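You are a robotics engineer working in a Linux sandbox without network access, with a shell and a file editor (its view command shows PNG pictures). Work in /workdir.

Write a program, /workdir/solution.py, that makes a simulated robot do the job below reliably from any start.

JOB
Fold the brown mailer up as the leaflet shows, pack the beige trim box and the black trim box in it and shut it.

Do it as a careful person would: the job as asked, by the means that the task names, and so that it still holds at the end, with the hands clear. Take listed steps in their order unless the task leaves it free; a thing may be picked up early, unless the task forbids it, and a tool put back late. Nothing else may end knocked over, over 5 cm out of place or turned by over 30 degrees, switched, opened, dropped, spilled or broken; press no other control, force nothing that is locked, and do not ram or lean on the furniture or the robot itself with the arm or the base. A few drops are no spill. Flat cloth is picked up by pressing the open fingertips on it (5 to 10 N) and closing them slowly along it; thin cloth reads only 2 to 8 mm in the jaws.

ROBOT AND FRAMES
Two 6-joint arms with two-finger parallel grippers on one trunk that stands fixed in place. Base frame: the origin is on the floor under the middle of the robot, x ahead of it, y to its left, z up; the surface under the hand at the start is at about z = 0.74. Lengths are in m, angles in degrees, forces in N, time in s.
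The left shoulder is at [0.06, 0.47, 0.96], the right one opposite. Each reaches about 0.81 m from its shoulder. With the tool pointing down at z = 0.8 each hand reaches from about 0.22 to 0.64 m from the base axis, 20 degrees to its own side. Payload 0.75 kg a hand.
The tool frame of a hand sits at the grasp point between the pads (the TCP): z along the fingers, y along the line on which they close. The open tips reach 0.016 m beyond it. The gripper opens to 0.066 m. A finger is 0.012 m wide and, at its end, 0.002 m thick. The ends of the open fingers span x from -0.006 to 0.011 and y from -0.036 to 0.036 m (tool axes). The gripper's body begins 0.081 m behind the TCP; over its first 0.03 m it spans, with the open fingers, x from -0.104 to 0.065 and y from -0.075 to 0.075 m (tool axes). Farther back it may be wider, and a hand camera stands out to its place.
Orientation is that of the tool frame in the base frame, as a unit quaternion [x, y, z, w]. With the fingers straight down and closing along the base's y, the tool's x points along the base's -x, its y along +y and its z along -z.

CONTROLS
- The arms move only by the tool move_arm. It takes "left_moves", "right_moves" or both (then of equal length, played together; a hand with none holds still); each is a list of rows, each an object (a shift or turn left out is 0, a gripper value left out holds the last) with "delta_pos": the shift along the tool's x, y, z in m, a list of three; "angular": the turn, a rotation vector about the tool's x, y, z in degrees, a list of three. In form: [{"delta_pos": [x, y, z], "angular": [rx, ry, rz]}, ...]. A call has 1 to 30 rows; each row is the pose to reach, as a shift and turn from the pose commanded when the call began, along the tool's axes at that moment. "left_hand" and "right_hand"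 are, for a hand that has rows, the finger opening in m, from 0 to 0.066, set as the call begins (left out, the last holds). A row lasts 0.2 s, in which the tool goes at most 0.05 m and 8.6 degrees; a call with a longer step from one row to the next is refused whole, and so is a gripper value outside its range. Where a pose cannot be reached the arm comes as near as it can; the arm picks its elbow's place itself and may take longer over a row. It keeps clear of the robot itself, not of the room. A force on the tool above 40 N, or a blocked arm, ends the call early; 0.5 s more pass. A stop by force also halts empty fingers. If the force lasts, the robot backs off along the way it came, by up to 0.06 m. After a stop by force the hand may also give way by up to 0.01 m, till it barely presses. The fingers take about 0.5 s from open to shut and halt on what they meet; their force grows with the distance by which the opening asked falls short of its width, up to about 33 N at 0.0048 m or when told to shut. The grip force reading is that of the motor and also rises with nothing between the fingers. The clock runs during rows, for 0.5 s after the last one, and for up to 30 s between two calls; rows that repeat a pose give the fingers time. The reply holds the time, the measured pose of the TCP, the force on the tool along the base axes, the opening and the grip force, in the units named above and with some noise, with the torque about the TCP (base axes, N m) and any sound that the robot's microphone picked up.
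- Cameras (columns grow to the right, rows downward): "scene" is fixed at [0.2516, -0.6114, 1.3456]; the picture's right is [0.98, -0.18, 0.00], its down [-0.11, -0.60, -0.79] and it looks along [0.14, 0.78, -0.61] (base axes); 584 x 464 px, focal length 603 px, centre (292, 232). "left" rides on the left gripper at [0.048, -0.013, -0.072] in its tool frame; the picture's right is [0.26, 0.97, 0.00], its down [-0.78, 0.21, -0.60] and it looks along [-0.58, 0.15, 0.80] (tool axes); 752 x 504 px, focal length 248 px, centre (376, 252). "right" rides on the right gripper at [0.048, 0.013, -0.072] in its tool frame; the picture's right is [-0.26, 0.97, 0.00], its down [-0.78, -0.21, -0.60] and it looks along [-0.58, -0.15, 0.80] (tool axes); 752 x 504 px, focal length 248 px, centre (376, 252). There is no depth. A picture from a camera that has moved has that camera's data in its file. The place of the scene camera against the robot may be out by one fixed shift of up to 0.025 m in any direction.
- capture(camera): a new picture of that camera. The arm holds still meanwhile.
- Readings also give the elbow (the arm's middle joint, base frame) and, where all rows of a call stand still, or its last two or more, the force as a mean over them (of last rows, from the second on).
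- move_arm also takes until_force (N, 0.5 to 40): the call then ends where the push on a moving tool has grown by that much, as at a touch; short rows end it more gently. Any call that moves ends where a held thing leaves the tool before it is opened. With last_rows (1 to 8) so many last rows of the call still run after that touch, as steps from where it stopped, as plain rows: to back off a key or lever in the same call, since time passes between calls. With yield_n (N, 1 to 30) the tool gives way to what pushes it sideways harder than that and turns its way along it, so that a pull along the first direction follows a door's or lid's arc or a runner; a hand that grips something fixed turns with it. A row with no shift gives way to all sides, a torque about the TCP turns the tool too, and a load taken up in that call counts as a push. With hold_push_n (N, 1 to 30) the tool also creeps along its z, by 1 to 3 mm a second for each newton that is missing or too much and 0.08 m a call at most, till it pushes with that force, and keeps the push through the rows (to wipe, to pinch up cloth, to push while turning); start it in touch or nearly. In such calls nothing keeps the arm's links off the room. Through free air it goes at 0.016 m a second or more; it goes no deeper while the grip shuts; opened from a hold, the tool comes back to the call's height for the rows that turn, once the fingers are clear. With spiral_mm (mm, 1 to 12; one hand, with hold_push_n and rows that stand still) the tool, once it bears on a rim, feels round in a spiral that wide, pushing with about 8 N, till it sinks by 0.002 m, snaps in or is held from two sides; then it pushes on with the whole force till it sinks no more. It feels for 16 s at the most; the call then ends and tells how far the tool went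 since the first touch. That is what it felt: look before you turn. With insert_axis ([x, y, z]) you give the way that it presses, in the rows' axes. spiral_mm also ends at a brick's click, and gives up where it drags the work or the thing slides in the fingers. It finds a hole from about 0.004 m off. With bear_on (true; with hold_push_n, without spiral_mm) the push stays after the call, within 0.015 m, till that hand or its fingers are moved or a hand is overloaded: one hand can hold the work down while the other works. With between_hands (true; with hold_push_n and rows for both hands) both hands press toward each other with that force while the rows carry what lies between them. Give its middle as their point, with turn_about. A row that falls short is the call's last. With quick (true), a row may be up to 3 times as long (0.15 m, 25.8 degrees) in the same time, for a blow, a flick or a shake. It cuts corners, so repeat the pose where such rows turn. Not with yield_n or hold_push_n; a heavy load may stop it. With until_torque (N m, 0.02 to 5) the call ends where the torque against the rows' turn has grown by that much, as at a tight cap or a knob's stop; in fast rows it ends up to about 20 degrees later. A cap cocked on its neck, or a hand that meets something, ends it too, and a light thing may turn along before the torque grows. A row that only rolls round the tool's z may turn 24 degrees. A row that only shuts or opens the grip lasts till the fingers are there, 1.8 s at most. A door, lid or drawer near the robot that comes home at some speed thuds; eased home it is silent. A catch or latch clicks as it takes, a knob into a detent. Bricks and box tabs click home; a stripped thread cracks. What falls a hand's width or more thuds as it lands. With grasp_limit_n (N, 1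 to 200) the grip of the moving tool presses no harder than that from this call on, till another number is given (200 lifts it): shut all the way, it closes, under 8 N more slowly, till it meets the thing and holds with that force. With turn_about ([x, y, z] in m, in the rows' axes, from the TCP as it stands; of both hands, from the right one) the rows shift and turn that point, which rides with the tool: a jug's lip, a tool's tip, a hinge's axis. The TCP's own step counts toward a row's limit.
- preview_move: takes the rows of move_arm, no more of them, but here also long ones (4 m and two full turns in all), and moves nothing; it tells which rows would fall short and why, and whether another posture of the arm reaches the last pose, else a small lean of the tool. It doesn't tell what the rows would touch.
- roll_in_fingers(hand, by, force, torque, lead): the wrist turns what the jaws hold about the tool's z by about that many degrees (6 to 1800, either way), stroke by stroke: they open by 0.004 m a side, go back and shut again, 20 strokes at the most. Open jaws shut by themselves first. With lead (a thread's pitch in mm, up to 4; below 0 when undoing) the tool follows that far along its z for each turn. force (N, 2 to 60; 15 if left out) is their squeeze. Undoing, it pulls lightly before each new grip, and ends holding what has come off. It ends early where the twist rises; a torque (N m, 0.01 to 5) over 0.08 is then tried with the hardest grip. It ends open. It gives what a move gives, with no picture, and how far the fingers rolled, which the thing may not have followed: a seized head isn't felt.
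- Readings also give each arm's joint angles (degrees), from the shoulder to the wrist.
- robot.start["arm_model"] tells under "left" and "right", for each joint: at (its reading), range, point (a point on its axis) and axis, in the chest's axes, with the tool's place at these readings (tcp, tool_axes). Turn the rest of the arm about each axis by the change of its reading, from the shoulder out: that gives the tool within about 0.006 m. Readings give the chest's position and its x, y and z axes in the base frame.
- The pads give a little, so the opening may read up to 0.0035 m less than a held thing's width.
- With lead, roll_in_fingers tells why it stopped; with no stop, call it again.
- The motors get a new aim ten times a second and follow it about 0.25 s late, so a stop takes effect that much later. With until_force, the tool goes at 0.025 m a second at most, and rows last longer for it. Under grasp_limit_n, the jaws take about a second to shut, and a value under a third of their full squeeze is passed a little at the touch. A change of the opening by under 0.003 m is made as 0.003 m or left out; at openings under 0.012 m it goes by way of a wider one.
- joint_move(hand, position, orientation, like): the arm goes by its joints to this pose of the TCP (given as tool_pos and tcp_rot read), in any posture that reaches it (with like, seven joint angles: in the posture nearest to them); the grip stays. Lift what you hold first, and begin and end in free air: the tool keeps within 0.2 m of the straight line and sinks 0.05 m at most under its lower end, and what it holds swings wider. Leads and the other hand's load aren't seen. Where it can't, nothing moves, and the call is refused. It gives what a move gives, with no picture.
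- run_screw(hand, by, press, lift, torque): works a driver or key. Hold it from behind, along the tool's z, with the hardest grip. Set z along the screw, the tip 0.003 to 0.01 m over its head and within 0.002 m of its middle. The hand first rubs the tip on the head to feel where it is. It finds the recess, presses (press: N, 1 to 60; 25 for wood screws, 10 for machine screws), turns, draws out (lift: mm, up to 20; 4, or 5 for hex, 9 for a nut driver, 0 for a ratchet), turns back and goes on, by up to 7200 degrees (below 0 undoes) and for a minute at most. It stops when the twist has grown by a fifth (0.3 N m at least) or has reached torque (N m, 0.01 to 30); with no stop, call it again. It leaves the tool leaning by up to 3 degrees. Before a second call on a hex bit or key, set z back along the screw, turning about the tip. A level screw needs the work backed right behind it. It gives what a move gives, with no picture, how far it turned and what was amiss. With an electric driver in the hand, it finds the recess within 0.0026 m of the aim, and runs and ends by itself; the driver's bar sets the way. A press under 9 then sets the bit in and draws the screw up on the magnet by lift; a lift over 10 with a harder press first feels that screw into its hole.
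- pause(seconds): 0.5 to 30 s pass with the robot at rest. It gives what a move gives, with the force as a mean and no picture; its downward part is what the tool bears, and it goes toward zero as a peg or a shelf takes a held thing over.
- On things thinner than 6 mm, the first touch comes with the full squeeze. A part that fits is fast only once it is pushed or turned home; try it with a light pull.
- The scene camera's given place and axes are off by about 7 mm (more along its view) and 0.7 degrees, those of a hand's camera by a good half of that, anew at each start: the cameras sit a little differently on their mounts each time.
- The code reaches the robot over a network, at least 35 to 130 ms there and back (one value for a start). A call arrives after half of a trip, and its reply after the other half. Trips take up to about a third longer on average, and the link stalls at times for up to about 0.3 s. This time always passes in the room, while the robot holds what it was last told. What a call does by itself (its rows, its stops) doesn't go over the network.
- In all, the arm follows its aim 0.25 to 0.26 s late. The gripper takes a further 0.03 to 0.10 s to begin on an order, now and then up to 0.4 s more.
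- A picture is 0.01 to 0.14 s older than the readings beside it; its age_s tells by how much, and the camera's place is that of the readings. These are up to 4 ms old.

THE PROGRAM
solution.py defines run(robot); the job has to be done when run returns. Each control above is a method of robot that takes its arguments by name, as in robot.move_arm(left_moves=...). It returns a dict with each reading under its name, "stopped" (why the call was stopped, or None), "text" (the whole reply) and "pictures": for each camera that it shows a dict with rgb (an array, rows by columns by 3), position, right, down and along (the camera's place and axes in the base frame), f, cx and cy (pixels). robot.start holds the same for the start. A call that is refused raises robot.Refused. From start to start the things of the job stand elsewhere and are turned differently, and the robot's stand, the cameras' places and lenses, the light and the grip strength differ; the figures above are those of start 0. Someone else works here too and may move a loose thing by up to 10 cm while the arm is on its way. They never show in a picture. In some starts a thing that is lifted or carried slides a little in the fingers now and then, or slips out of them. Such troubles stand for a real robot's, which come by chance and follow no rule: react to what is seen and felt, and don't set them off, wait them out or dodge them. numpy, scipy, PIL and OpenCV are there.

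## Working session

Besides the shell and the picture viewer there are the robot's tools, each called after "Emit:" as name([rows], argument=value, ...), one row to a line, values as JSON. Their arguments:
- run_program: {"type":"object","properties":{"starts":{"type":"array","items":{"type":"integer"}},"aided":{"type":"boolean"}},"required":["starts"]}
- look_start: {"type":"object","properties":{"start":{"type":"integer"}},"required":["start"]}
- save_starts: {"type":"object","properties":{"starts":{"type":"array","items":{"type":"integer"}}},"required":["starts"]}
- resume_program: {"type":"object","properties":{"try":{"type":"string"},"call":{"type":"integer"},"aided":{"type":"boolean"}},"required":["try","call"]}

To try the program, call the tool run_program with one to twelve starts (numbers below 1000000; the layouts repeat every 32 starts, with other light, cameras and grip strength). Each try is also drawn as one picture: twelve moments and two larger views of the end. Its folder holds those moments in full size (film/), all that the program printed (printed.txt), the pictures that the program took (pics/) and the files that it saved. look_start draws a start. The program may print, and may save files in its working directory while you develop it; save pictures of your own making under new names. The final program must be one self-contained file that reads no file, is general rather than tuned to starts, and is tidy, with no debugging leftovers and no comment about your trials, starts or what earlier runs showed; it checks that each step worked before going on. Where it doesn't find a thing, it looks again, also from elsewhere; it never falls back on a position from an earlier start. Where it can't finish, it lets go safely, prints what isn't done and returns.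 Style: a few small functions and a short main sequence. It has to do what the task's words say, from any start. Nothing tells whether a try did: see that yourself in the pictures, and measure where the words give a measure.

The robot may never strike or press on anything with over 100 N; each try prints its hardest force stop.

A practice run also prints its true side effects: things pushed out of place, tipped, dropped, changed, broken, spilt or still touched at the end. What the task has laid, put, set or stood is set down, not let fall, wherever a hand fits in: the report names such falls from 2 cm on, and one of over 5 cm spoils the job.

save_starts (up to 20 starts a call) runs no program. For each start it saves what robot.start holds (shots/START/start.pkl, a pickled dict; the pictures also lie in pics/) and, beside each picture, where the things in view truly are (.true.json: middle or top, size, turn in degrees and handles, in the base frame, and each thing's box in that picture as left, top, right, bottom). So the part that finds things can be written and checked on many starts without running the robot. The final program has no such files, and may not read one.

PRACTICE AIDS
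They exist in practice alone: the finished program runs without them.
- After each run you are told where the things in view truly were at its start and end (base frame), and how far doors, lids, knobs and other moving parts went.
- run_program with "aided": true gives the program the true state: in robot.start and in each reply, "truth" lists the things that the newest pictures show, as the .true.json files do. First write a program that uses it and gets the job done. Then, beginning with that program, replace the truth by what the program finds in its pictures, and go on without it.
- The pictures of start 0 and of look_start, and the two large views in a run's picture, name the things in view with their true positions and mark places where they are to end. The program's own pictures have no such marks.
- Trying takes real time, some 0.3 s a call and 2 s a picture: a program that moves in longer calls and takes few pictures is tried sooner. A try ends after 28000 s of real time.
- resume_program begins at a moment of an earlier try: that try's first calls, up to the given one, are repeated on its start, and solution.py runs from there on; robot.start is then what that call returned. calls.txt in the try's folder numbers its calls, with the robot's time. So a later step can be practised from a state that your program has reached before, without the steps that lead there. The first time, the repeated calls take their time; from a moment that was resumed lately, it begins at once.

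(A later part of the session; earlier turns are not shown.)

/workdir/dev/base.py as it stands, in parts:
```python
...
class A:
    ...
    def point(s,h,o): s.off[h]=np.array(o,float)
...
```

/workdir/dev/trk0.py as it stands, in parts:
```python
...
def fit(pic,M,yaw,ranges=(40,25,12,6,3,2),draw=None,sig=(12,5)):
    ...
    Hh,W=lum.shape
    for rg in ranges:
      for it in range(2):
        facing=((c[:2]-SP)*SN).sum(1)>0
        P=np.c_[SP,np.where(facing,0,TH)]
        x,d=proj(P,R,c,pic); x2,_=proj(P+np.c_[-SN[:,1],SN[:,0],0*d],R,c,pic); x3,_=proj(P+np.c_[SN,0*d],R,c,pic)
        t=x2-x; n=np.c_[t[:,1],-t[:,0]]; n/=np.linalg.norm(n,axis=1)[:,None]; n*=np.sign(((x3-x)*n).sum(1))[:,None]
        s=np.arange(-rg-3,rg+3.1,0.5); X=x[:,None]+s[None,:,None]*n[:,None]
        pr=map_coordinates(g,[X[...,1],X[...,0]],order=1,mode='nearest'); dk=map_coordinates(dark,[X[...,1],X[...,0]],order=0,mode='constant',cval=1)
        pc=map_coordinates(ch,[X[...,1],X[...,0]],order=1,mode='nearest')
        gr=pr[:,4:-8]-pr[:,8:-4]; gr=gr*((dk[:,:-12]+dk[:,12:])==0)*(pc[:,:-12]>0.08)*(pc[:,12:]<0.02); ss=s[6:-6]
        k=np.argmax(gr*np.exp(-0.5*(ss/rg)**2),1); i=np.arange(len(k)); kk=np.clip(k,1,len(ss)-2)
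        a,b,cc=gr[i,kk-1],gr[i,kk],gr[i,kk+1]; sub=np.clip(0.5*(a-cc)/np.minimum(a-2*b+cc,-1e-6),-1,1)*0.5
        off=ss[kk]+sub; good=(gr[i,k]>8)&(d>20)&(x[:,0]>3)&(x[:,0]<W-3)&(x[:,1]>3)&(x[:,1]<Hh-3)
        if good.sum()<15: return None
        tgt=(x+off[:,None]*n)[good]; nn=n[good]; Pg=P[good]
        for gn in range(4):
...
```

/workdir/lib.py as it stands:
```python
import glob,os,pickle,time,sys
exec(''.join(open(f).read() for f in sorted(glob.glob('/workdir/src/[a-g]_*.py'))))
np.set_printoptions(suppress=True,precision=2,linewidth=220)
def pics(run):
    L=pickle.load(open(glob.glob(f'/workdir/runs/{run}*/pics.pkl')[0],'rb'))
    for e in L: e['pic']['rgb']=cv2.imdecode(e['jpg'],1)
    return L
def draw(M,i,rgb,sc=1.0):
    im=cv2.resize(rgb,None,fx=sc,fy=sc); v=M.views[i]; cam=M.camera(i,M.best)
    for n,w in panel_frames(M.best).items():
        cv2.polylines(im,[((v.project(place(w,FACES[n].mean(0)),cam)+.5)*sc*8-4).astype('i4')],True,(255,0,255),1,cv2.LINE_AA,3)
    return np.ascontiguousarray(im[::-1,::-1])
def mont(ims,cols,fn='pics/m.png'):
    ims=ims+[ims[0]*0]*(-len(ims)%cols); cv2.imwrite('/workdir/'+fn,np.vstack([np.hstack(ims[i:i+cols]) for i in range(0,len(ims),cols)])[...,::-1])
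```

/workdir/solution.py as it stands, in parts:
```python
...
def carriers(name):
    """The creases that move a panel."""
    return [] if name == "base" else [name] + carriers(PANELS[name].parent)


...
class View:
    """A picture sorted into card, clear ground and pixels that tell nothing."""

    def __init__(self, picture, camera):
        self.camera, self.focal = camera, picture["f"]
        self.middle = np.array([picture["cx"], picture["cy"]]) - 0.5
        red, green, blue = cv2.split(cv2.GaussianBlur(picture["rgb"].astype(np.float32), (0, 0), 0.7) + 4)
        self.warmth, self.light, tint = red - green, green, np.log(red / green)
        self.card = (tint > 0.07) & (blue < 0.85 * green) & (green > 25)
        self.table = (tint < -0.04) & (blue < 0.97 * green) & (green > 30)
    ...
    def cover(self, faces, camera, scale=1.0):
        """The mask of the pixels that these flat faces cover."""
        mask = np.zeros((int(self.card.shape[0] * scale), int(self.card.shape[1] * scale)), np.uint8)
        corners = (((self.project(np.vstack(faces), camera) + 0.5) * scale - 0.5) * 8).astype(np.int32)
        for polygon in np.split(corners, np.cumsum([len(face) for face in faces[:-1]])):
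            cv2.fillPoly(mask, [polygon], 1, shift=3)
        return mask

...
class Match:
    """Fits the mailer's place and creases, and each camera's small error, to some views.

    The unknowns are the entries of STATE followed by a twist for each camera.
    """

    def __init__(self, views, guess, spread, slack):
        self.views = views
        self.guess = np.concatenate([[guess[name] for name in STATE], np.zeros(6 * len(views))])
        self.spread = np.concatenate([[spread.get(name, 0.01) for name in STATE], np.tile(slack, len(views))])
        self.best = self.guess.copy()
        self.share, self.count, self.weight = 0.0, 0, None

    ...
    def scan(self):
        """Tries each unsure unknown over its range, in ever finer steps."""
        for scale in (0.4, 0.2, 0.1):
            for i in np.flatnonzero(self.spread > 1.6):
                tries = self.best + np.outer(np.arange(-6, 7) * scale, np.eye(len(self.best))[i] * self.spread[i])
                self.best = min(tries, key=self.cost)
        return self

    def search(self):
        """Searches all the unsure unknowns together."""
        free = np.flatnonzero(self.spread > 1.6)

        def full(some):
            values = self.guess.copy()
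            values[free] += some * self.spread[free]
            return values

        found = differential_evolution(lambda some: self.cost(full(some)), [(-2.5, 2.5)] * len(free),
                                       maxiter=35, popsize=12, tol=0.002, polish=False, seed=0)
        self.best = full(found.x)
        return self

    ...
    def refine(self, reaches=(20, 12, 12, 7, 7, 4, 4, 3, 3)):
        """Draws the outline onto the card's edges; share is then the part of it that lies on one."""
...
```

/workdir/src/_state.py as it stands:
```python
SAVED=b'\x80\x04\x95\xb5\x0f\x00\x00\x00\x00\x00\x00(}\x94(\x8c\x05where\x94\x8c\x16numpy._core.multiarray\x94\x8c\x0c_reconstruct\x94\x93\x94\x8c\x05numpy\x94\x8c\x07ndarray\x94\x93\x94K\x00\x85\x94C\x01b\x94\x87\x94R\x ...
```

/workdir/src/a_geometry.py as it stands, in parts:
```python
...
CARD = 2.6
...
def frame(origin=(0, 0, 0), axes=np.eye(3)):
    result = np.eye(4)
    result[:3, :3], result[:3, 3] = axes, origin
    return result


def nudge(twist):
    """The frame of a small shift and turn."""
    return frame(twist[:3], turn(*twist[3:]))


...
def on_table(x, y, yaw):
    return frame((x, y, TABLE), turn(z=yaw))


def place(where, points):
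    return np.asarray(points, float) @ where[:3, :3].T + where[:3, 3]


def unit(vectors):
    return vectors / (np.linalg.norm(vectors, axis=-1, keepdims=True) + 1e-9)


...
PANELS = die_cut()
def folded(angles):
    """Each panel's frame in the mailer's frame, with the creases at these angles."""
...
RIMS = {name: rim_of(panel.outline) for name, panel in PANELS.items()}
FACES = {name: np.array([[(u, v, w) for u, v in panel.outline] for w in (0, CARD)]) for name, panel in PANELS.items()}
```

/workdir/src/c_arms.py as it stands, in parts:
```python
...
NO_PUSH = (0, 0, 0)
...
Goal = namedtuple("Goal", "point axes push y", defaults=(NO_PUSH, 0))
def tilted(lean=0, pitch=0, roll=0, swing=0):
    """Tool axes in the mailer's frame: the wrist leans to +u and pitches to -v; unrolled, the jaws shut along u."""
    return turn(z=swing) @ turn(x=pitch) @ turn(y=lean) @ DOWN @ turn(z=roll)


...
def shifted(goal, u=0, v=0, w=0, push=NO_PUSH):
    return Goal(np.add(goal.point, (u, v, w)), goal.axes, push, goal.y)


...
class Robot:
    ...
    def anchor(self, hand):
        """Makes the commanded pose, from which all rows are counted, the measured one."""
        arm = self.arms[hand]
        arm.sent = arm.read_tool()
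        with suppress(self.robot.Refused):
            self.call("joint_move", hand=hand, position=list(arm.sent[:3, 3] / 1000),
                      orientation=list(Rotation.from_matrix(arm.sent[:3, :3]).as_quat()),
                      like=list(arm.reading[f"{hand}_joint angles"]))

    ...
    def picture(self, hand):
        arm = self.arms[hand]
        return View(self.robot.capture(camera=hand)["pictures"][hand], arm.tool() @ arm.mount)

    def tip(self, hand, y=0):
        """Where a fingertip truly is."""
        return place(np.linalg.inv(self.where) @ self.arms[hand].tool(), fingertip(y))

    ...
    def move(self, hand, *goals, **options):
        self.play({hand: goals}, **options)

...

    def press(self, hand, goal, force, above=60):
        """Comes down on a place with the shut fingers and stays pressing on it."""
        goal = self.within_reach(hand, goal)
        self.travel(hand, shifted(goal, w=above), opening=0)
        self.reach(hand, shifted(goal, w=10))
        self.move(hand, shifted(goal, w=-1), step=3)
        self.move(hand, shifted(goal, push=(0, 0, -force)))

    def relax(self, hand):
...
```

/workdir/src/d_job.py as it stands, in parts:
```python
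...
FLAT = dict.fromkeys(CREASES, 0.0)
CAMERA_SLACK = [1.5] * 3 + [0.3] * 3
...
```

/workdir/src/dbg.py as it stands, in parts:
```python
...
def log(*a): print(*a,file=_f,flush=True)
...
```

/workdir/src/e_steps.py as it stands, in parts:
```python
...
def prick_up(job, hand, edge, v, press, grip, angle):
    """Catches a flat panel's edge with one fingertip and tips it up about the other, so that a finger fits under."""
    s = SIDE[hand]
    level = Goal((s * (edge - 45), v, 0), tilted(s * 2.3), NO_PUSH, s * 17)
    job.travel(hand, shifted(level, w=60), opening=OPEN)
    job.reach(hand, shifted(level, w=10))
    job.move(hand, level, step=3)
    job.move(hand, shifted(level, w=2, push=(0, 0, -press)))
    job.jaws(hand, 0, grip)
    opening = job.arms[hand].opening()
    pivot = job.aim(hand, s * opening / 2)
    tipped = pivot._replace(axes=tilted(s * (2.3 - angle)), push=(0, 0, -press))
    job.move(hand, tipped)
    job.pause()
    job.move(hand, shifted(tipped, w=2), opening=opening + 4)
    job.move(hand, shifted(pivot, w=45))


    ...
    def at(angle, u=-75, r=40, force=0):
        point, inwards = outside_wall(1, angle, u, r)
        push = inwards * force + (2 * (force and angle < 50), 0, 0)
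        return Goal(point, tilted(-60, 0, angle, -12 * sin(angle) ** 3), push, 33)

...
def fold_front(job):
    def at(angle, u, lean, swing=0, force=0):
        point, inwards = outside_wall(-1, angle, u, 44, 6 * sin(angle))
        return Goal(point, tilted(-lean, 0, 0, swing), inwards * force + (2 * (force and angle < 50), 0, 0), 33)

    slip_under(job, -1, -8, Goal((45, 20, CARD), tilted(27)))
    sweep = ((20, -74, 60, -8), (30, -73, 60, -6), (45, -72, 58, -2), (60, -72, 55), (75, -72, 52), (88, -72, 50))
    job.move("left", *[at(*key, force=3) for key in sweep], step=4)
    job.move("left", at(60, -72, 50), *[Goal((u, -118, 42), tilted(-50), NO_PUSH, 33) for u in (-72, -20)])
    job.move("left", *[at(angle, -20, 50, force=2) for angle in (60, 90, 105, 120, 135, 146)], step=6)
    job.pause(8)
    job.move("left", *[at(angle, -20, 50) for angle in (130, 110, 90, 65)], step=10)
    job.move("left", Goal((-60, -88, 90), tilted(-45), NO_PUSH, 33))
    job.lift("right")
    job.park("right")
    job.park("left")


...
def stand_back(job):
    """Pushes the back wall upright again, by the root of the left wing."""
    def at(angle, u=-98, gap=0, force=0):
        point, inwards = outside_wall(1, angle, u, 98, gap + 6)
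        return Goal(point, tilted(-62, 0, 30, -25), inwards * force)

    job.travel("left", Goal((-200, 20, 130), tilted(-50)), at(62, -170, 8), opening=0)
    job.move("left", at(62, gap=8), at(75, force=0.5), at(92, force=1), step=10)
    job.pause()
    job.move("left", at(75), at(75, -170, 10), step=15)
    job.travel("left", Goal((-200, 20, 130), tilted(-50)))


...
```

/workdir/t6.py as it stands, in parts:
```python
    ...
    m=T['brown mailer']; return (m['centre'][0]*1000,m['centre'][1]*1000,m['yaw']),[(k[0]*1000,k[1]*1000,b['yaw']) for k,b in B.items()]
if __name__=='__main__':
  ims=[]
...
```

View /workdir/pics/m.png

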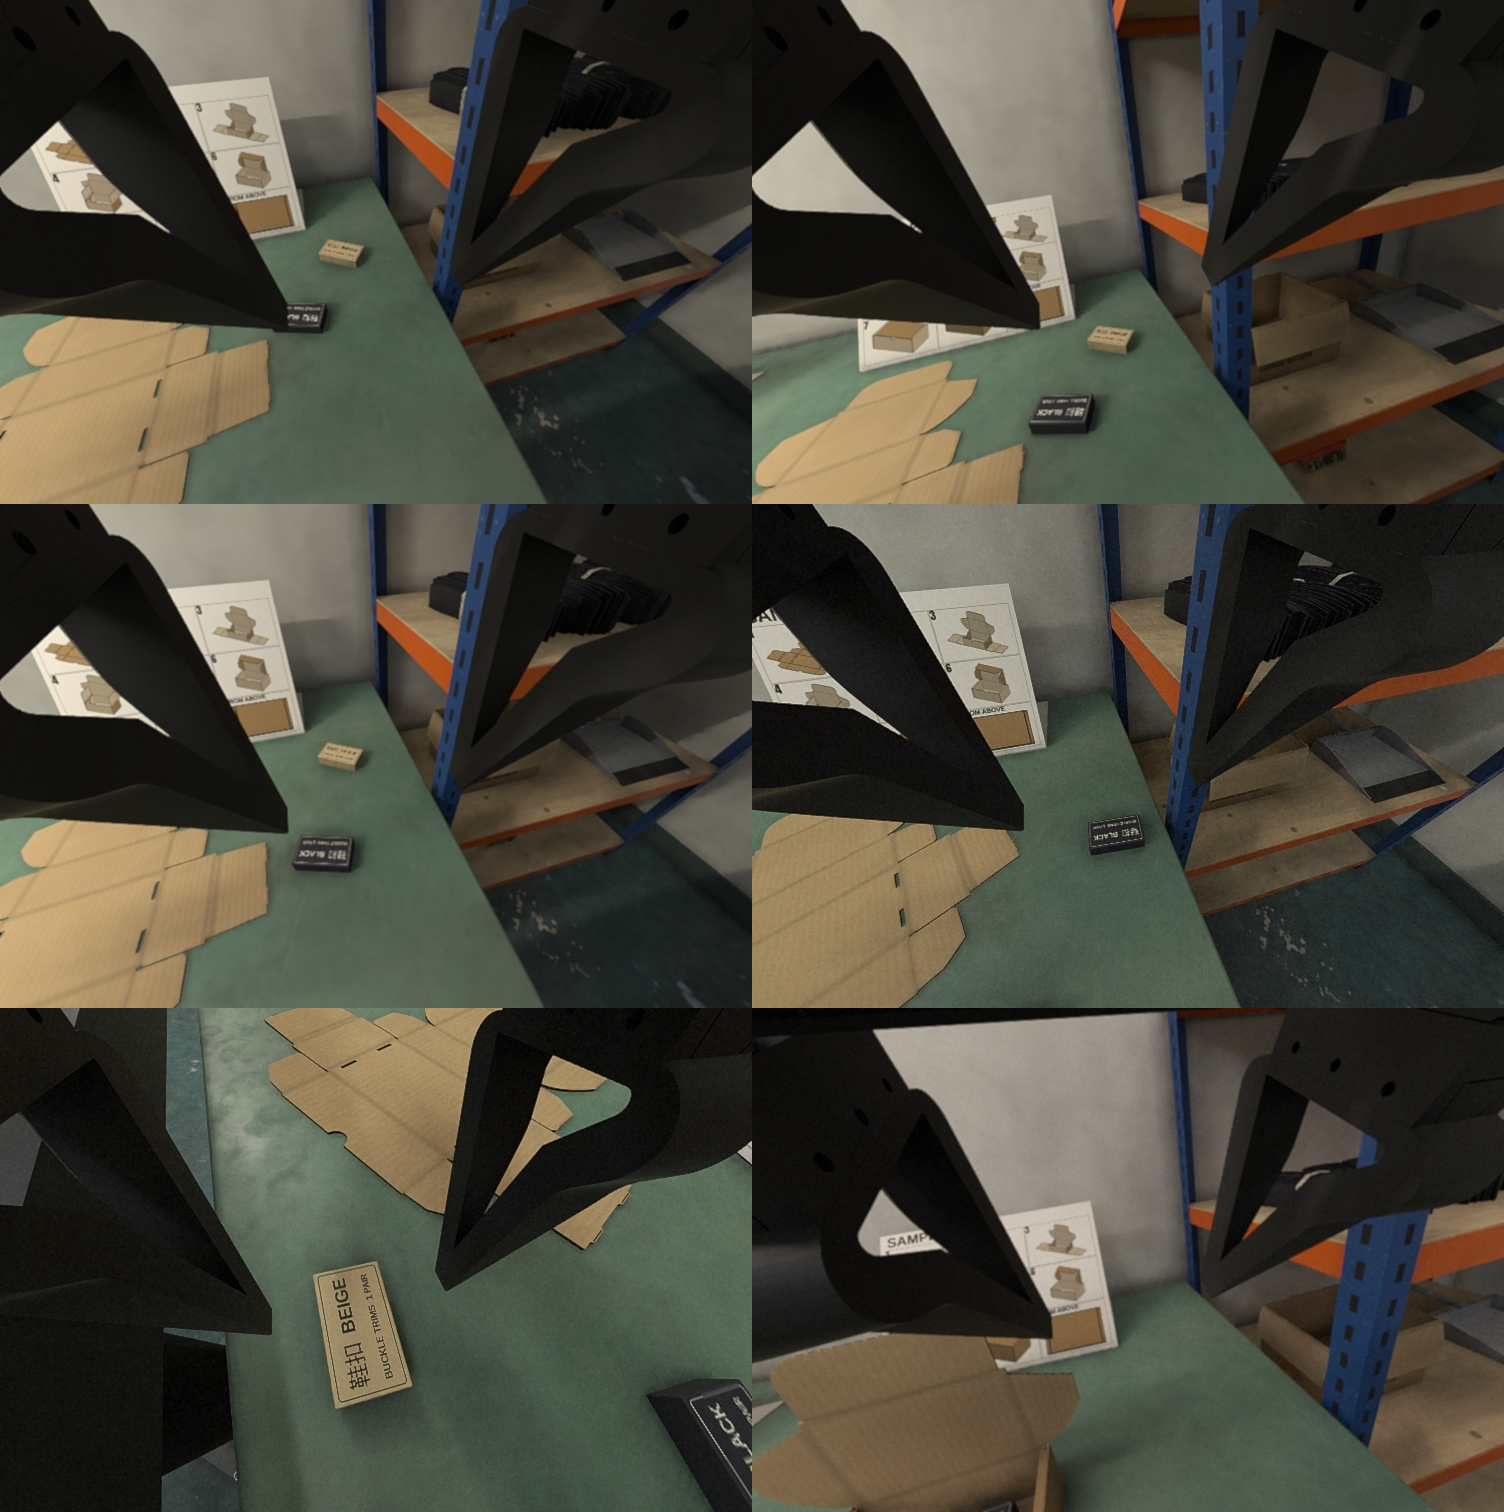

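```bash
cd /workdir; cp -r src src_bak1; python3 - <<'E'
p='src/e_steps.py'; s=open(p).read()
s=s.replace('''    job.move("left", at(60, -72, 50), *[Goal((u, -118, 42), tilted(-50), NO_PUSH, 33) for u in (-72, -20)])
    job.move("left", *[at(angle, -20, 50, force=2) for angle in (60, 90, 105, 120, 135, 146)], step=6)
''','''    job.move("left", at(60, -72, 50), *[Goal((u, -108, 16), tilted(-50), NO_PUSH, 33) for u in (-70, -20)])
    job.move("left", *[at(angle, -20, 50, force=2) for angle in (30, 60, 90, 105, 120, 135, 148)], step=6)
''')
s=s.replace('''    job.move(hand, level, step=3)
    job.move(hand, shifted(level, w=2, push=(0, 0, -press)))
''','''    job.bear_on(hand, shifted(level, w=2), press)
''')
open(p,'w').write(s)
p='src/c_arms.py'; s=open(p).read()
s=s.replace('''        self.move(hand, shifted(goal, w=-1), step=3)
        self.move(hand, shifted(goal, push=(0, 0, -force)))
''','''        self.bear_on(hand, goal, force)
''')
s=s.replace('''    def press(self, hand, goal, force, above=60):''','''    def bear_on(self, hand, goal, force):
        """Feels for a surface at about a goal's height, and stays pressing on it."""
        self.move(hand, shifted(goal, w=-1), step=3)
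        self.move(hand, shifted(goal, w=self.tip(hand, goal.y)[2] - goal.point[2], push=(0, 0, -force)))

    def press(self, hand, goal, force, above=60):''')
open(p,'w').write(s)
E
cat > src/b_sight.py <<'E'


# ---------------------------------------------------------------- seeing

CREASES = list(PANELS)[1:]
POSE = ["x", "y", "yaw"]
STATE = POSE + CREASES


def carriers(name):
    """The creases that move a panel."""
    return [] if name == "base" else [name] + carriers(PANELS[name].parent)


MOVED_BY = np.vstack([[[c in carriers(name) for c in CREASES]] * len(RIMS[name][0]) for name in PANELS])
CUT = np.concatenate([panel_at(points + np.cross(ways, (0, 0, 1.5))) < 0 for points, ways in RIMS.values()])


def camera_of(picture):
    axes = np.column_stack([picture["right"], picture["down"], picture["along"]])
    return frame(np.array(picture["position"]) * 1000, Rotation.from_matrix(axes).as_matrix())


class View:
    """A picture sorted into card, clear ground and pixels that tell nothing."""

    def __init__(self, picture, camera):
        self.camera, self.focal = camera, picture["f"]
        self.middle = np.array([picture["cx"], picture["cy"]]) - 0.5
        red, green, blue = cv2.split(cv2.GaussianBlur(picture["rgb"].astype(np.float32), (0, 0), 0.7) + 4)
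        self.warmth, self.shade, tint = red - green, np.log(green), np.log(red / green)
        self.card = (tint > 0.07) & (blue < 0.85 * green) & (green > 25)
        self.table = (tint < -0.04) & (blue < 0.97 * green) & (green > 30)
        self.clear = self.table | (~self.card & (green > 125))
        self.vote = halved(self.card.astype(np.float32) - self.clear)

    def project(self, points, camera):
        local = (points - camera[:3, 3]) @ camera[:3, :3]
        return local[..., :2] * self.focal / np.maximum(local[..., 2:], 15) + self.middle

    def cover(self, faces, camera, scale=1.0):
        """The mask of the pixels that these flat faces cover."""
        mask = np.zeros((int(self.card.shape[0] * scale), int(self.card.shape[1] * scale)), np.uint8)
        corners = (((self.project(np.vstack(faces), camera) + 0.5) * scale - 0.5) * 8).astype(np.int32)
        for polygon in np.split(corners, np.cumsum([len(face) for face in faces[:-1]])):
            cv2.fillPoly(mask, [polygon], 1, shift=3)
        return mask

    def overlap(self, faces, camera, vote):
        mask = self.cover(faces, camera, 0.5)
        return cv2.mean(vote, mask)[0] * cv2.countNonZero(mask)


def halved(image):
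    return cv2.resize(image.astype(np.float32), None, fx=0.5, fy=0.5, interpolation=cv2.INTER_AREA)


def sample(image, pixels, order=1):
    return map_coordinates(image, [pixels[..., 1], pixels[..., 0]], order=order, mode="constant")


def panel_frames(state):
    base = on_table(*state[:3])
    return {name: base @ where for name, where in folded(dict(zip(CREASES, state[3:]))).items()}


def card_faces(frames):
    return [face for name in PANELS for face in place(frames[name], FACES[name])]


def in_sight(points, frames, eye):
    """Which of these points no panel hides from an eye."""
    places = np.array(list(frames.values()))
    local = (np.vstack([eye, points]) - places[:, None, :3, 3]) @ places[:, :3, :3] - (0, 0, CARD / 2)
    start, ends = local[:, :1], local[:, 1:]
    share = start[..., 2:] / (start[..., 2:] - ends[..., 2:] + 1e-9)
    hits = panel_at(start + (ends - start) * share) == np.arange(len(places))[:, None]
    return ~np.any(hits & (share[..., 0] > 0) & (share[..., 0] < 0.995), axis=0)


class Match:
    """Fits the mailer's place and creases, and each camera's small error, to some views.

    The unknowns are the entries of STATE followed by a twist for each camera.
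    """

    def __init__(self, views, guess, spread, slack):
        self.views = views
        self.guess = np.concatenate([[guess[name] for name in STATE], np.zeros(6 * len(views))])
        self.spread = np.concatenate([[spread.get(name, 0.01) for name in STATE], np.tile(slack, len(views))])
        self.best = self.guess.copy()
        self.share, self.count, self.weight = 0.0, 0, None

    def camera(self, i, values):
        return self.views[i].camera @ nudge(values[len(STATE) + 6 * i:][:6])

    def state(self):
        return dict(zip(STATE, self.best))

    def cost(self, values):
        """How badly the mailer's silhouette fits the card in the views."""
        faces = [place(where, FACES[name].mean(0)) for name, where in panel_frames(values).items()]
        overlap = sum(view.overlap(faces, self.camera(i, values), view.vote) for i, view in enumerate(self.views))
        return 8 * np.sum(((values - self.guess) / self.spread) ** 2) - overlap

    def full_cost(self, values):
        """The same, with the cut edges that are seen against other card."""
        frames, total = panel_frames(values), self.cost(values)
        for i, view in enumerate(self.views):
            camera = self.camera(i, values)
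            points, pixels, normals, _ = self.rim(view, camera, frames)
            inner = CUT & np.all([sample(view.card, pixels + d * normals, 0) for d in (-4, 4)], axis=0)
            inner[inner] = in_sight(points[inner], frames, camera[:3, 3])
            shade = sample(view.shade, pixels[inner, None] + np.arange(-2, 3)[:, None] * normals[inner, None])
            total -= BETA * np.sum(np.minimum(abs(shade[:, 2:] - shade[:, :-2]).max(axis=1) / TAU, 1) - BASE)
        return total

    def try_steps(self, i, steps, cost):
        self.best = min(self.best + np.outer(steps, np.eye(len(self.best))[i]), key=cost)

    def scan(self):
        """Tries each unsure unknown over its range, in ever finer steps."""
        for scale in (0.4, 0.2, 0.1):
            for i in np.flatnonzero(self.spread > 1.6):
                self.try_steps(i, np.arange(-6, 7) * scale * self.spread[i], self.cost)
        return self

    def sweep(self, creases):
        """Tries some creases at all their angles."""
        for i in [STATE.index(name) for name in creases]:
            self.try_steps(i, np.append(np.arange(-20, 131, 4) - self.best[i], 0), self.full_cost)
        return self

    def search(self):
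        """Searches all the unsure unknowns together."""
        free = np.flatnonzero(self.spread > 1.6)

        def full(some):
            values = self.guess.copy()
            values[free] += some * self.spread[free]
            return values

        found = differential_evolution(lambda some: self.cost(full(some)), [(-2.5, 2.5)] * len(free),
                                       maxiter=35, popsize=12, tol=0.002, polish=False, seed=0)
        self.best = full(found.x)
        return self

    @staticmethod
    def rim(view, camera, frames):
        """The points round all panels: place, pixel, outward normal, and the way to the face that is seen outermost."""
        points = np.vstack([place(frames[name], RIMS[name][0]) for name in PANELS])
        ways = np.vstack([RIMS[name][1] @ frames[name][:3, :3].T for name in PANELS])
        ups = np.repeat([frames[name][:3, 2] for name in PANELS], [len(RIMS[name][0]) for name in PANELS], axis=0)
        pixels = view.project(points, camera)
        along = unit(view.project(points + ways, camera) - pixels)
        normals = np.column_stack([along[:, 1], -along[:, 0]])

        def outwards(directions):
            return np.sign(np.sum((view.project(points + directions, camera) - pixels) * normals, axis=1))[:, None]

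        normals = normals * outwards(np.cross(ways, ups))
        return points, pixels, normals, ups * outwards(ups)

    def outline(self, i, frames):
        """The points of the silhouette in view i: place, pixel, outward normal and the creases that move them."""
        view, camera = self.views[i], self.camera(i, self.best)
        points, _, normals, ups = self.rim(view, camera, frames)
        points = points + ups * CARD / 2
        pixels, mask = view.project(points, camera), view.cover(card_faces(frames), camera)
        free = np.all([sample(1 - mask, pixels + d * normals, 0) for d in (2, 4)], axis=0)
        free &= (points - camera[:3, 3]) @ camera[:3, 2] > 40
        return points[free], pixels[free], normals[free], MOVED_BY[free]

E
sed -n '/    def edges(self/,$p' src_bak1/b_sight.py >> src/b_sight.py
cat >> src/b_sight.py <<'E'
BETA, TAU, BASE = 5, 0.15, 0.45
E
python3 - <<'E'
p='/workdir/src/a_geometry.py'; s=open(p).read()
s+='''

def blank_map():
    """The number of the panel at each mm of the flat blank, or -1."""
    labels = np.full((601, 601), -1, np.int32)
    for number, panel in enumerate(PANELS.values()):
        cv2.fillPoly(labels, [np.round(np.add(panel.outline, 300)).astype(np.int32)], number)
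    return labels


BLANK = blank_map()


def panel_at(points):
    cells = np.clip(points[..., :2] + 300.5, 0, 600).astype(int)
    return BLANK[cells[..., 1], cells[..., 0]]
'''
open(p,'w').write(s)
E
cat > t12.py <<'E'
from lib import *
def looks(runs):
    out=[]
    for r in runs:
        L=[e for e in pics(r) if 'look' in e['who']]; i=0
        while i<len(L):
            g=[L[i]]
            if i+1<len(L) and L[i+1]['n']==L[i]['n']+1: g.append(L[i+1])
            i+=len(g); t=dict(FLAT,**g[-1]['true'])
            for k,d in zip(POSE,g[-1]['gauge']): t[k]+=d
            out.append((r,g,t))
    return out
def views(g): return [View(e['pic'],e['camera']) for e in g]
if __name__=='__main__':
    D=looks(['105_start17','106','109'])
    ims=[]
    for n,name in ((288,'right back ear'),(288,'right front ear'),(264,'right back ear'),(321,'left front ear'),(297,'front'),(246,'front'),(525,'right wing'),(503,'right wing'),(549,'left wing'),(580,'tuck')):
        r,g,t=[d for d in D if d[1][-1]['n']==n][0]
        M=Match(views(g),t,dict(x=15,y=15,yaw=5,**{k:3 if k!=name else 60 for k in CREASES}),CAMERA_SLACK).refine()
        i=STATE.index(name); A=np.arange(-20,131,6); t0=time.time(); c=[];f=[]
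        for a in A:
            v=M.best.copy(); v[i]=a; c.append(M.cost(v)); f.append(M.full_cost(v))
        c=np.array(c); f=np.array(f)
        print(n,name,round(t[name]),'%.0f'%M.best[i],'%.1fms'%((time.time()-t0)/len(A)*1000)); print('  sil',(c-c.min()).astype(int)); print('  ful',(f-f.min()).astype(int))
    print('     ',A)
E
python3 t12.py
```

```text
288 right back ear 93 114 1.7ms
  sil [323 321 299 275 248 210 188 145 116  93  60  29   5   2   1   1   0   0   0   0   0   0   0   1   2   3]
  ful [409 407 385 361 334 298 286 245 219 198 170 132  99  98 100  93  78  60  40   0   6  68  87  94  99 103]
288 right front ear 96 96 2.3ms
  sil [53 47 32 18 18 16 14 12 10  8  6  5  4  3  2  1  0  0  0  0  0  0  0  1  1  2]
  ful [103 103 103 104 113 111 106 100  94  89  84  81  75  78  72  71  73  64  29   0   1  42  75  85  85  83]
264 right back ear -16 -16 2.9ms
  sil [ 24   0  47  81 127 158 187 218 245 270 289 297 297 299 297 299 298 295 297 294 296 295 297 297 296 299]
  ful [ 29   0  14  81 135 180 242 279 314 350 370 384 387 385 381 382 369 359 348 351 352 351 355 369 376 380]
321 left front ear 96 96 1.8ms
  sil [66 43 39 21 18 16 14 12 10  8  6  5  4  3  2  1  0  0  0  0  0  0  0  1  1  2]
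  ful [89 64 83 80 82 80 79 77 71 69 64 58 59 62 57 58 57 52 18  0 12 31 50 53 59 58]
297 front 88 88 3.1ms
  sil [4168 4267 4311 4299 4244 4138 3990 3778 3481 3169 2805 2384 1938 1496 1030  559  171   40    5    0   17   36   44   54   58   68]
  ful [4479 4578 4622 4615 4556 4456 4303 4097 3796 3483 3111 2698 2254 1812 1317  841  442  223    0  240  308  384  495  519  551  560]
246 front 88 88 3.0ms
  sil [4525 4647 4749 4719 4686 4565 4381 4132 3806 3472 3039 2600 2100 1627 1141  618  242   72    0    3   32   63   81   94  104  122]
  ful [4816 4938 5040 5011 4977 4856 4672 4424 4098 3763 3331 2891 2391 1918 1432  913  551  364    0  363  405  528  614  644  669  684]
525 right wing 97 100 3.7ms
  sil [756 691 641 577 494 426 343 268 191 120  58  28  19  14   5   8   0   0   5   8  11  23  33  63  91 134]
  ful [810 758 709 655 580 518 434 360 280 208 138 121 121  96  82  78  68  59  42   2   0  52 103 154 199 245]
503 right wing 0 -1 4.2ms
  sil [161 101  43   0  20  67 126 180 247 312 388 421 432 441 452 460 471 471 482 493 500 495 499 497 483 476]
  ful [208 148  73   0  22 106 167 225 302 354 409 464 481 490 499 515 526 524 536 545 553 553 563 567 563 562]
549 left wing 96 89 4.2ms
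  sil [681 630 572 514 438 381 298 238 163  79  24  16  15  11   6   2   0   0   3   5   9  20  25  40  64 101]
  ful [694 648 614 568 485 437 359 303 232 154 107  93  89  82  73  54  43  31  31   0   8  50  69  99 120 176]
580 tuck 48 49 4.0ms
  sil [635 643 634 553 480 415 377 335 237 142  54   0   0  37 117 180 280 357 437 500 538 567 600 621 626 628]
  ful [870 893 902 840 755 692 612 545 384 208  72   0  30 119 222 315 460 558 653 694 757 831 863 911 907 910]
      [-20 -14  -8  -2   4  10  16  22  28  34  40  46  52  58  64  70  76  82  88  94 100 106 112 118 124 130]
```

```bash
cd /workdir; cat >> src/b_sight.py <<'E'
CAMERA_SLACK = [1.5] * 3 + [0.3] * 3


def track(views, guess, unsure):
    """Fits the mailer from a guess, in which the unsure creases may be quite wrong."""
    spread = dict(x=15, y=15, yaw=5, **dict.fromkeys(CREASES, 3))
    match = Match(views, guess, spread, CAMERA_SLACK).refine()
    for _ in range(2):
        match.spread[[STATE.index(name) for name in unsure]] = 60
        guess = dict(guess, **{name: angle for name, angle in match.sweep(unsure).state().items()
                               if name in unsure or name in POSE})
        match = Match(views, guess, spread, CAMERA_SLACK).refine()
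    return match
E
cat > t13.py <<'E'
from t12 import *
rng=np.random.default_rng(0)
def sh(n): return n if ' ' not in n else ''.join(w[0] for w in n.split()[1:-1])+n.split()[-1]+n[0].upper()
for runs in eval(sys.argv[1]):
    D=looks(runs); D=[d for d in D if not (d[0]=='106' and d[1][0]['n']>430)]
    for A,B in zip(D,D[1:]):
        ch=[k for k in CREASES if abs(A[2][k]-B[2][k])>5]
        if not ch: continue
        out=[]
        for pic,start in ((B,B),(B,A),(A,B)):
            t=pic[2]; g=dict(t,**{k:start[2][k]+rng.uniform(-8,8) for k in ch})
            for k,d in zip(POSE,(9,9,3)): g[k]+=rng.uniform(-d,d)
            t0=time.time(); M=track(views(pic[1]),g,ch); s=M.state()
            out.append('%.2f (%.0f %.0f %.1f)'%(M.share,*[s[k]-t[k] for k in POSE])+''.join(f' {sh(k)}:{s[k]:.0f}/{t[k]:.0f}' for k in CREASES if abs(s[k]-t[k])>5))
        print(B[0],B[1][-1]['n'],','.join(map(sh,ch)),'%.1fs'%(time.time()-t0),' | '.join(out),flush=True)
E
python3 t13.py "[['105_start17','106','109','111'],['112_start0'],['112_start25']]"
```

```text
105_start17 204 bearL,fearL,innerL,innerR 0.9s 0.98 (-1 1 0.1) | 0.98 (-1 1 0.1) | 0.97 (-1 1 0.4)
105_start17 225 back 0.4s 0.88 (-1 1 0.7) | 0.88 (-1 1 0.7) | 0.98 (-1 1 0.1)
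105_start17 246 front,fearL,fearR 0.7s 0.90 (-0 2 -0.0) | 0.89 (-0 2 -0.0) | 0.88 (-1 1 0.7)
105_start17 264 back,bearL,bearR 0.8s 0.90 (-1 2 0.1) | 0.90 (-1 2 0.1) | 0.89 (-0 2 -0.0)
105_start17 288 back,bearR,fearR 0.4s 0.95 (-0 1 0.2) | 0.95 (-0 1 0.2) | 0.94 (-0 1 0.1)
105_start17 321 bearL,fearL 0.4s 0.94 (-0 2 0.0) | 0.94 (-0 2 0.0) | 0.92 (0 2 0.2)
105_start17 329 back 0.2s 0.85 (-1 2 0.1) | 0.85 (-1 2 0.1) | 0.94 (-0 2 0.0)
106 366 bearL,fearL,outerL,topL,innerL 0.8s 0.92 (-1 2 -0.3) bearL:120/90 topL:75/81 innerL:104/98 | 0.92 (-1 2 -0.3) bearL:112/90 fearL:104/90 topL:112/81 innerL:-12/98 | 0.84 (-2 4 -0.1) bearL:100/95 topL:-26/1 innerL:51/17
106 413 fearR,outerR,topR,innerR 0.6s 0.92 (-0 3 -0.1) | 0.88 (0 3 -0.1) fearR:95/90 outerR:119/90 topR:56/81 innerR:4/99 | 0.92 (-3 2 -0.2) topR:15/1 innerR:-3/14
109 525 wingR 0.4s 0.91 (-0 2 0.4) | 0.91 (-0 2 0.4) | 0.90 (-0 2 0.5)
109 549 wingL 0.4s 0.92 (-0 2 0.6) | 0.92 (-0 2 0.6) | 0.91 (-0 2 0.4)
109 580 lid,tuck 0.6s 1.00 (-0 1 0.3) | 0.87 (-1 1 0.2) lid:59/53 tuck:8/48 | 0.92 (-1 2 0.6)
111 595 lid,tuck 0.6s 1.00 (-2 2 0.5) tuck:104/88 | 1.00 (-2 2 0.5) lid:118/91 tuck:69/88 | 1.00 (-0 1 0.3)
112_start0 201 bearL,fearL,innerL,innerR 0.9s 0.99 (-2 -0 -0.4) | 0.99 (-2 -0 -0.4) innerL:11/18 innerR:9/14 | 1.00 (-2 0 -0.7)
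112_start0 220 back 0.4s 0.93 (-1 -0 -0.1) | 0.93 (-1 -0 -0.1) | 0.99 (-2 -0 -0.4)
112_start0 241 front 0.4s 0.93 (-1 -0 -0.3) | 0.93 (-1 -0 -0.3) | 0.93 (-1 -0 -0.1)
112_start0 258 back,bearL,bearR 0.8s 0.91 (-2 0 -0.1) | 0.91 (-2 0 -0.1) | 0.93 (-1 -0 -0.3)
112_start25 226 bearL,fearL,innerL,innerR 1.0s 0.98 (0 0 0.3) | 0.97 (0 0 0.3) | 0.97 (-0 2 0.2)
112_start25 244 back 0.4s 0.95 (0 1 0.1) | 0.95 (0 1 0.1) | 0.97 (0 0 0.3)
112_start25 266 front 0.4s 0.94 (1 1 0.1) | 0.94 (1 1 0.1) | 0.95 (0 1 0.1)
112_start25 285 back,bearL,bearR 0.7s 0.85 (0 1 0.3) | 0.85 (-0 1 0.3) | 0.94 (1 1 0.1)
```

```bash
cd /workdir; python3 - <<'E'
p='src/b_sight.py'; s=open(p).read()
s=s[:s.index('BETA, TAU, BASE = ')]
s=s.replace('BETA * np.sum','5 * np.sum').replace('/ TAU, 1) - BASE)','/ 0.15, 1) - 0.45)')
s=s.replace('''    def sweep(self, creases):
        """Tries some creases at all their angles."""
        for i in [STATE.index(name) for name in creases]:
            self.try_steps(i, np.append(np.arange(-20, 131, 4) - self.best[i], 0), self.full_cost)
        return self
''','''    def sweep(self, ranges):
        """Tries some creases at each of these angles."""
        for name, angles in ranges.items():
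            i = STATE.index(name)
            self.spread[i] = 25
            self.try_steps(i, np.append(angles - self.best[i], 0), self.full_cost)
        return self
''')
s=s.replace('STATE = POSE + CREASES\n','STATE = POSE + CREASES\nCAMERA_SLACK = [1.5] * 3 + [0.3] * 3\n')
s+='''

def track(views, guesses):
    """The best fit of the mailer from several guesses. Creases in which they differ are tried over that range."""
    spread, matches = dict(x=15, y=15, yaw=5, **dict.fromkeys(CREASES, 4)), []
    bounds = {name: [guess[name] for guess in guesses] for name in CREASES}
    ranges = {name: np.arange(min(ends) - 12, max(ends) + 13, 3) for name, ends in bounds.items() if np.ptp(ends) > 7}
    for guess in guesses:
        match = Match(views, guess, spread, CAMERA_SLACK).refine()
        for _ in range(2):
            swept = match.sweep(ranges).state()
            guess = dict(guess, **{name: swept[name] for name in POSE + list(ranges)})
            match = Match(views, guess, spread, CAMERA_SLACK).refine()
        matches.append(match)
    return min(matches, key=lambda match: match.full_cost(match.best))
'''
open(p,'w').write(s)
E
cat > t13.py <<'E'
from t12 import *
rng=np.random.default_rng(0)
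def sh(n): return n if ' ' not in n else ''.join(w[0] for w in n.split()[1:-1])+n.split()[-1]+n[0].upper()
for runs in eval(sys.argv[1]):
    D=looks(runs); D=[d for d in D if not (d[0]=='106' and d[1][0]['n']>430)]
    for A,B in zip(D,D[1:]):
        ch=[k for k in CREASES if abs(A[2][k]-B[2][k])>7]
        if not ch: continue
        out=[]
        for pic in (B,A):
            t=pic[2]; g=dict(t)
            for k,d in zip(POSE,(9,9,3)): g[k]+=rng.uniform(-d,d)
            G=[dict(g,**{k:S[2][k]+rng.uniform(-4,4) for k in ch}) for S in (A,B)]
            t0=time.time(); M=track(views(pic[1]),G); s=M.state()
            out.append('%.2f (%.0f %.0f %.1f)'%(M.share,*[s[k]-t[k] for k in POSE])+''.join(f' {sh(k)}:{s[k]:.0f}/{t[k]:.0f}' for k in CREASES if abs(s[k]-t[k])>4))
        print(B[0],B[1][-1]['n'],','.join(map(sh,ch)),'%.1fs'%(time.time()-t0),' | '.join(out),flush=True)
E
python3 t13.py "[['105_start17','106','109','111'],['112_start0'],['093','102','103','104']]"
```

```text
105_start17 204 bearL,fearL,innerL,innerR 1.0s 0.97 (-1 1 0.1) | 0.97 (-1 1 0.4)
105_start17 225 back 0.6s 0.88 (-1 1 0.7) | 0.97 (-1 1 0.1)
105_start17 246 front,fearL,fearR 1.1s 0.90 (-0 2 -0.0) | 0.88 (-1 1 0.7)
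105_start17 264 back,bearL,bearR 1.2s 0.90 (-1 2 0.1) | 0.90 (-0 2 -0.0)
105_start17 288 back,bearR,fearR 0.8s 0.94 (-0 1 0.2) | 0.95 (0 1 0.1)
105_start17 321 bearL,fearL 0.7s 0.94 (-0 2 0.0) bearL:99/95 | 0.91 (0 2 0.2)
105_start17 329 back 0.3s 0.85 (-1 2 0.1) | 0.94 (-0 2 0.1)
106 366 outerL,topL,innerL 0.9s 0.92 (-1 2 -0.3) topL:90/81 innerL:47/98 | 0.85 (-2 3 0.1) topL:28/1 innerL:-9/17
106 413 outerR,topR,innerR 0.9s 0.92 (-0 3 -0.1) topR:67/81 innerR:106/99 | 0.92 (-3 2 -0.3) outerR:4/0 topR:-7/1
109 525 wingR 0.8s 0.91 (-0 2 0.4) | 0.90 (-0 2 0.5)
109 549 wingL 0.9s 0.92 (-0 2 0.6) | 0.91 (-0 2 0.4)
109 580 lid,tuck 1.1s 1.00 (-0 1 0.3) | 0.92 (-0 2 0.6)
111 595 lid,tuck 0.9s 1.00 (-2 2 0.5) tuck:100/88 | 1.00 (-0 1 0.3)
112_start0 201 bearL,fearL,innerL,innerR 1.0s 0.99 (-2 -0 -0.4) | 0.99 (-1 0 -0.7)
112_start0 220 back 0.6s 0.93 (-1 -0 -0.1) | 0.99 (-2 -0 -0.4)
112_start0 241 front 0.6s 0.93 (-1 -0 -0.3) | 0.93 (-1 -0 -0.1)
112_start0 258 back,bearL,bearR 1.0s 0.91 (-2 0 -0.1) | 0.93 (-1 -0 -0.3)
093 277 back,bearL,fearL 0.8s 0.91 (0 1 0.0) | 0.94 (1 1 0.1)
102 324 bearL,outerL,topL,innerL 1.0s 0.95 (1 -1 -0.1) bearL:111/90 innerL:57/99 | 0.91 (0 1 0.0)
102 368 fearR,outerR,topR,innerR 1.0s 0.95 (1 0 -0.4) innerR:59/99 | 0.97 (-0 -1 -0.5)
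103 409 wingR 0.9s 0.95 (0 0 -0.2) | 0.94 (1 0 0.0)
103 430 wingL 0.9s 0.96 (1 -0 -1.0) | 0.95 (0 0 -0.2)
104 474 lid,tuck 1.4s 0.99 (1 -0 -0.5) tuck:103/88 | 0.96 (1 -1 -1.0)
```

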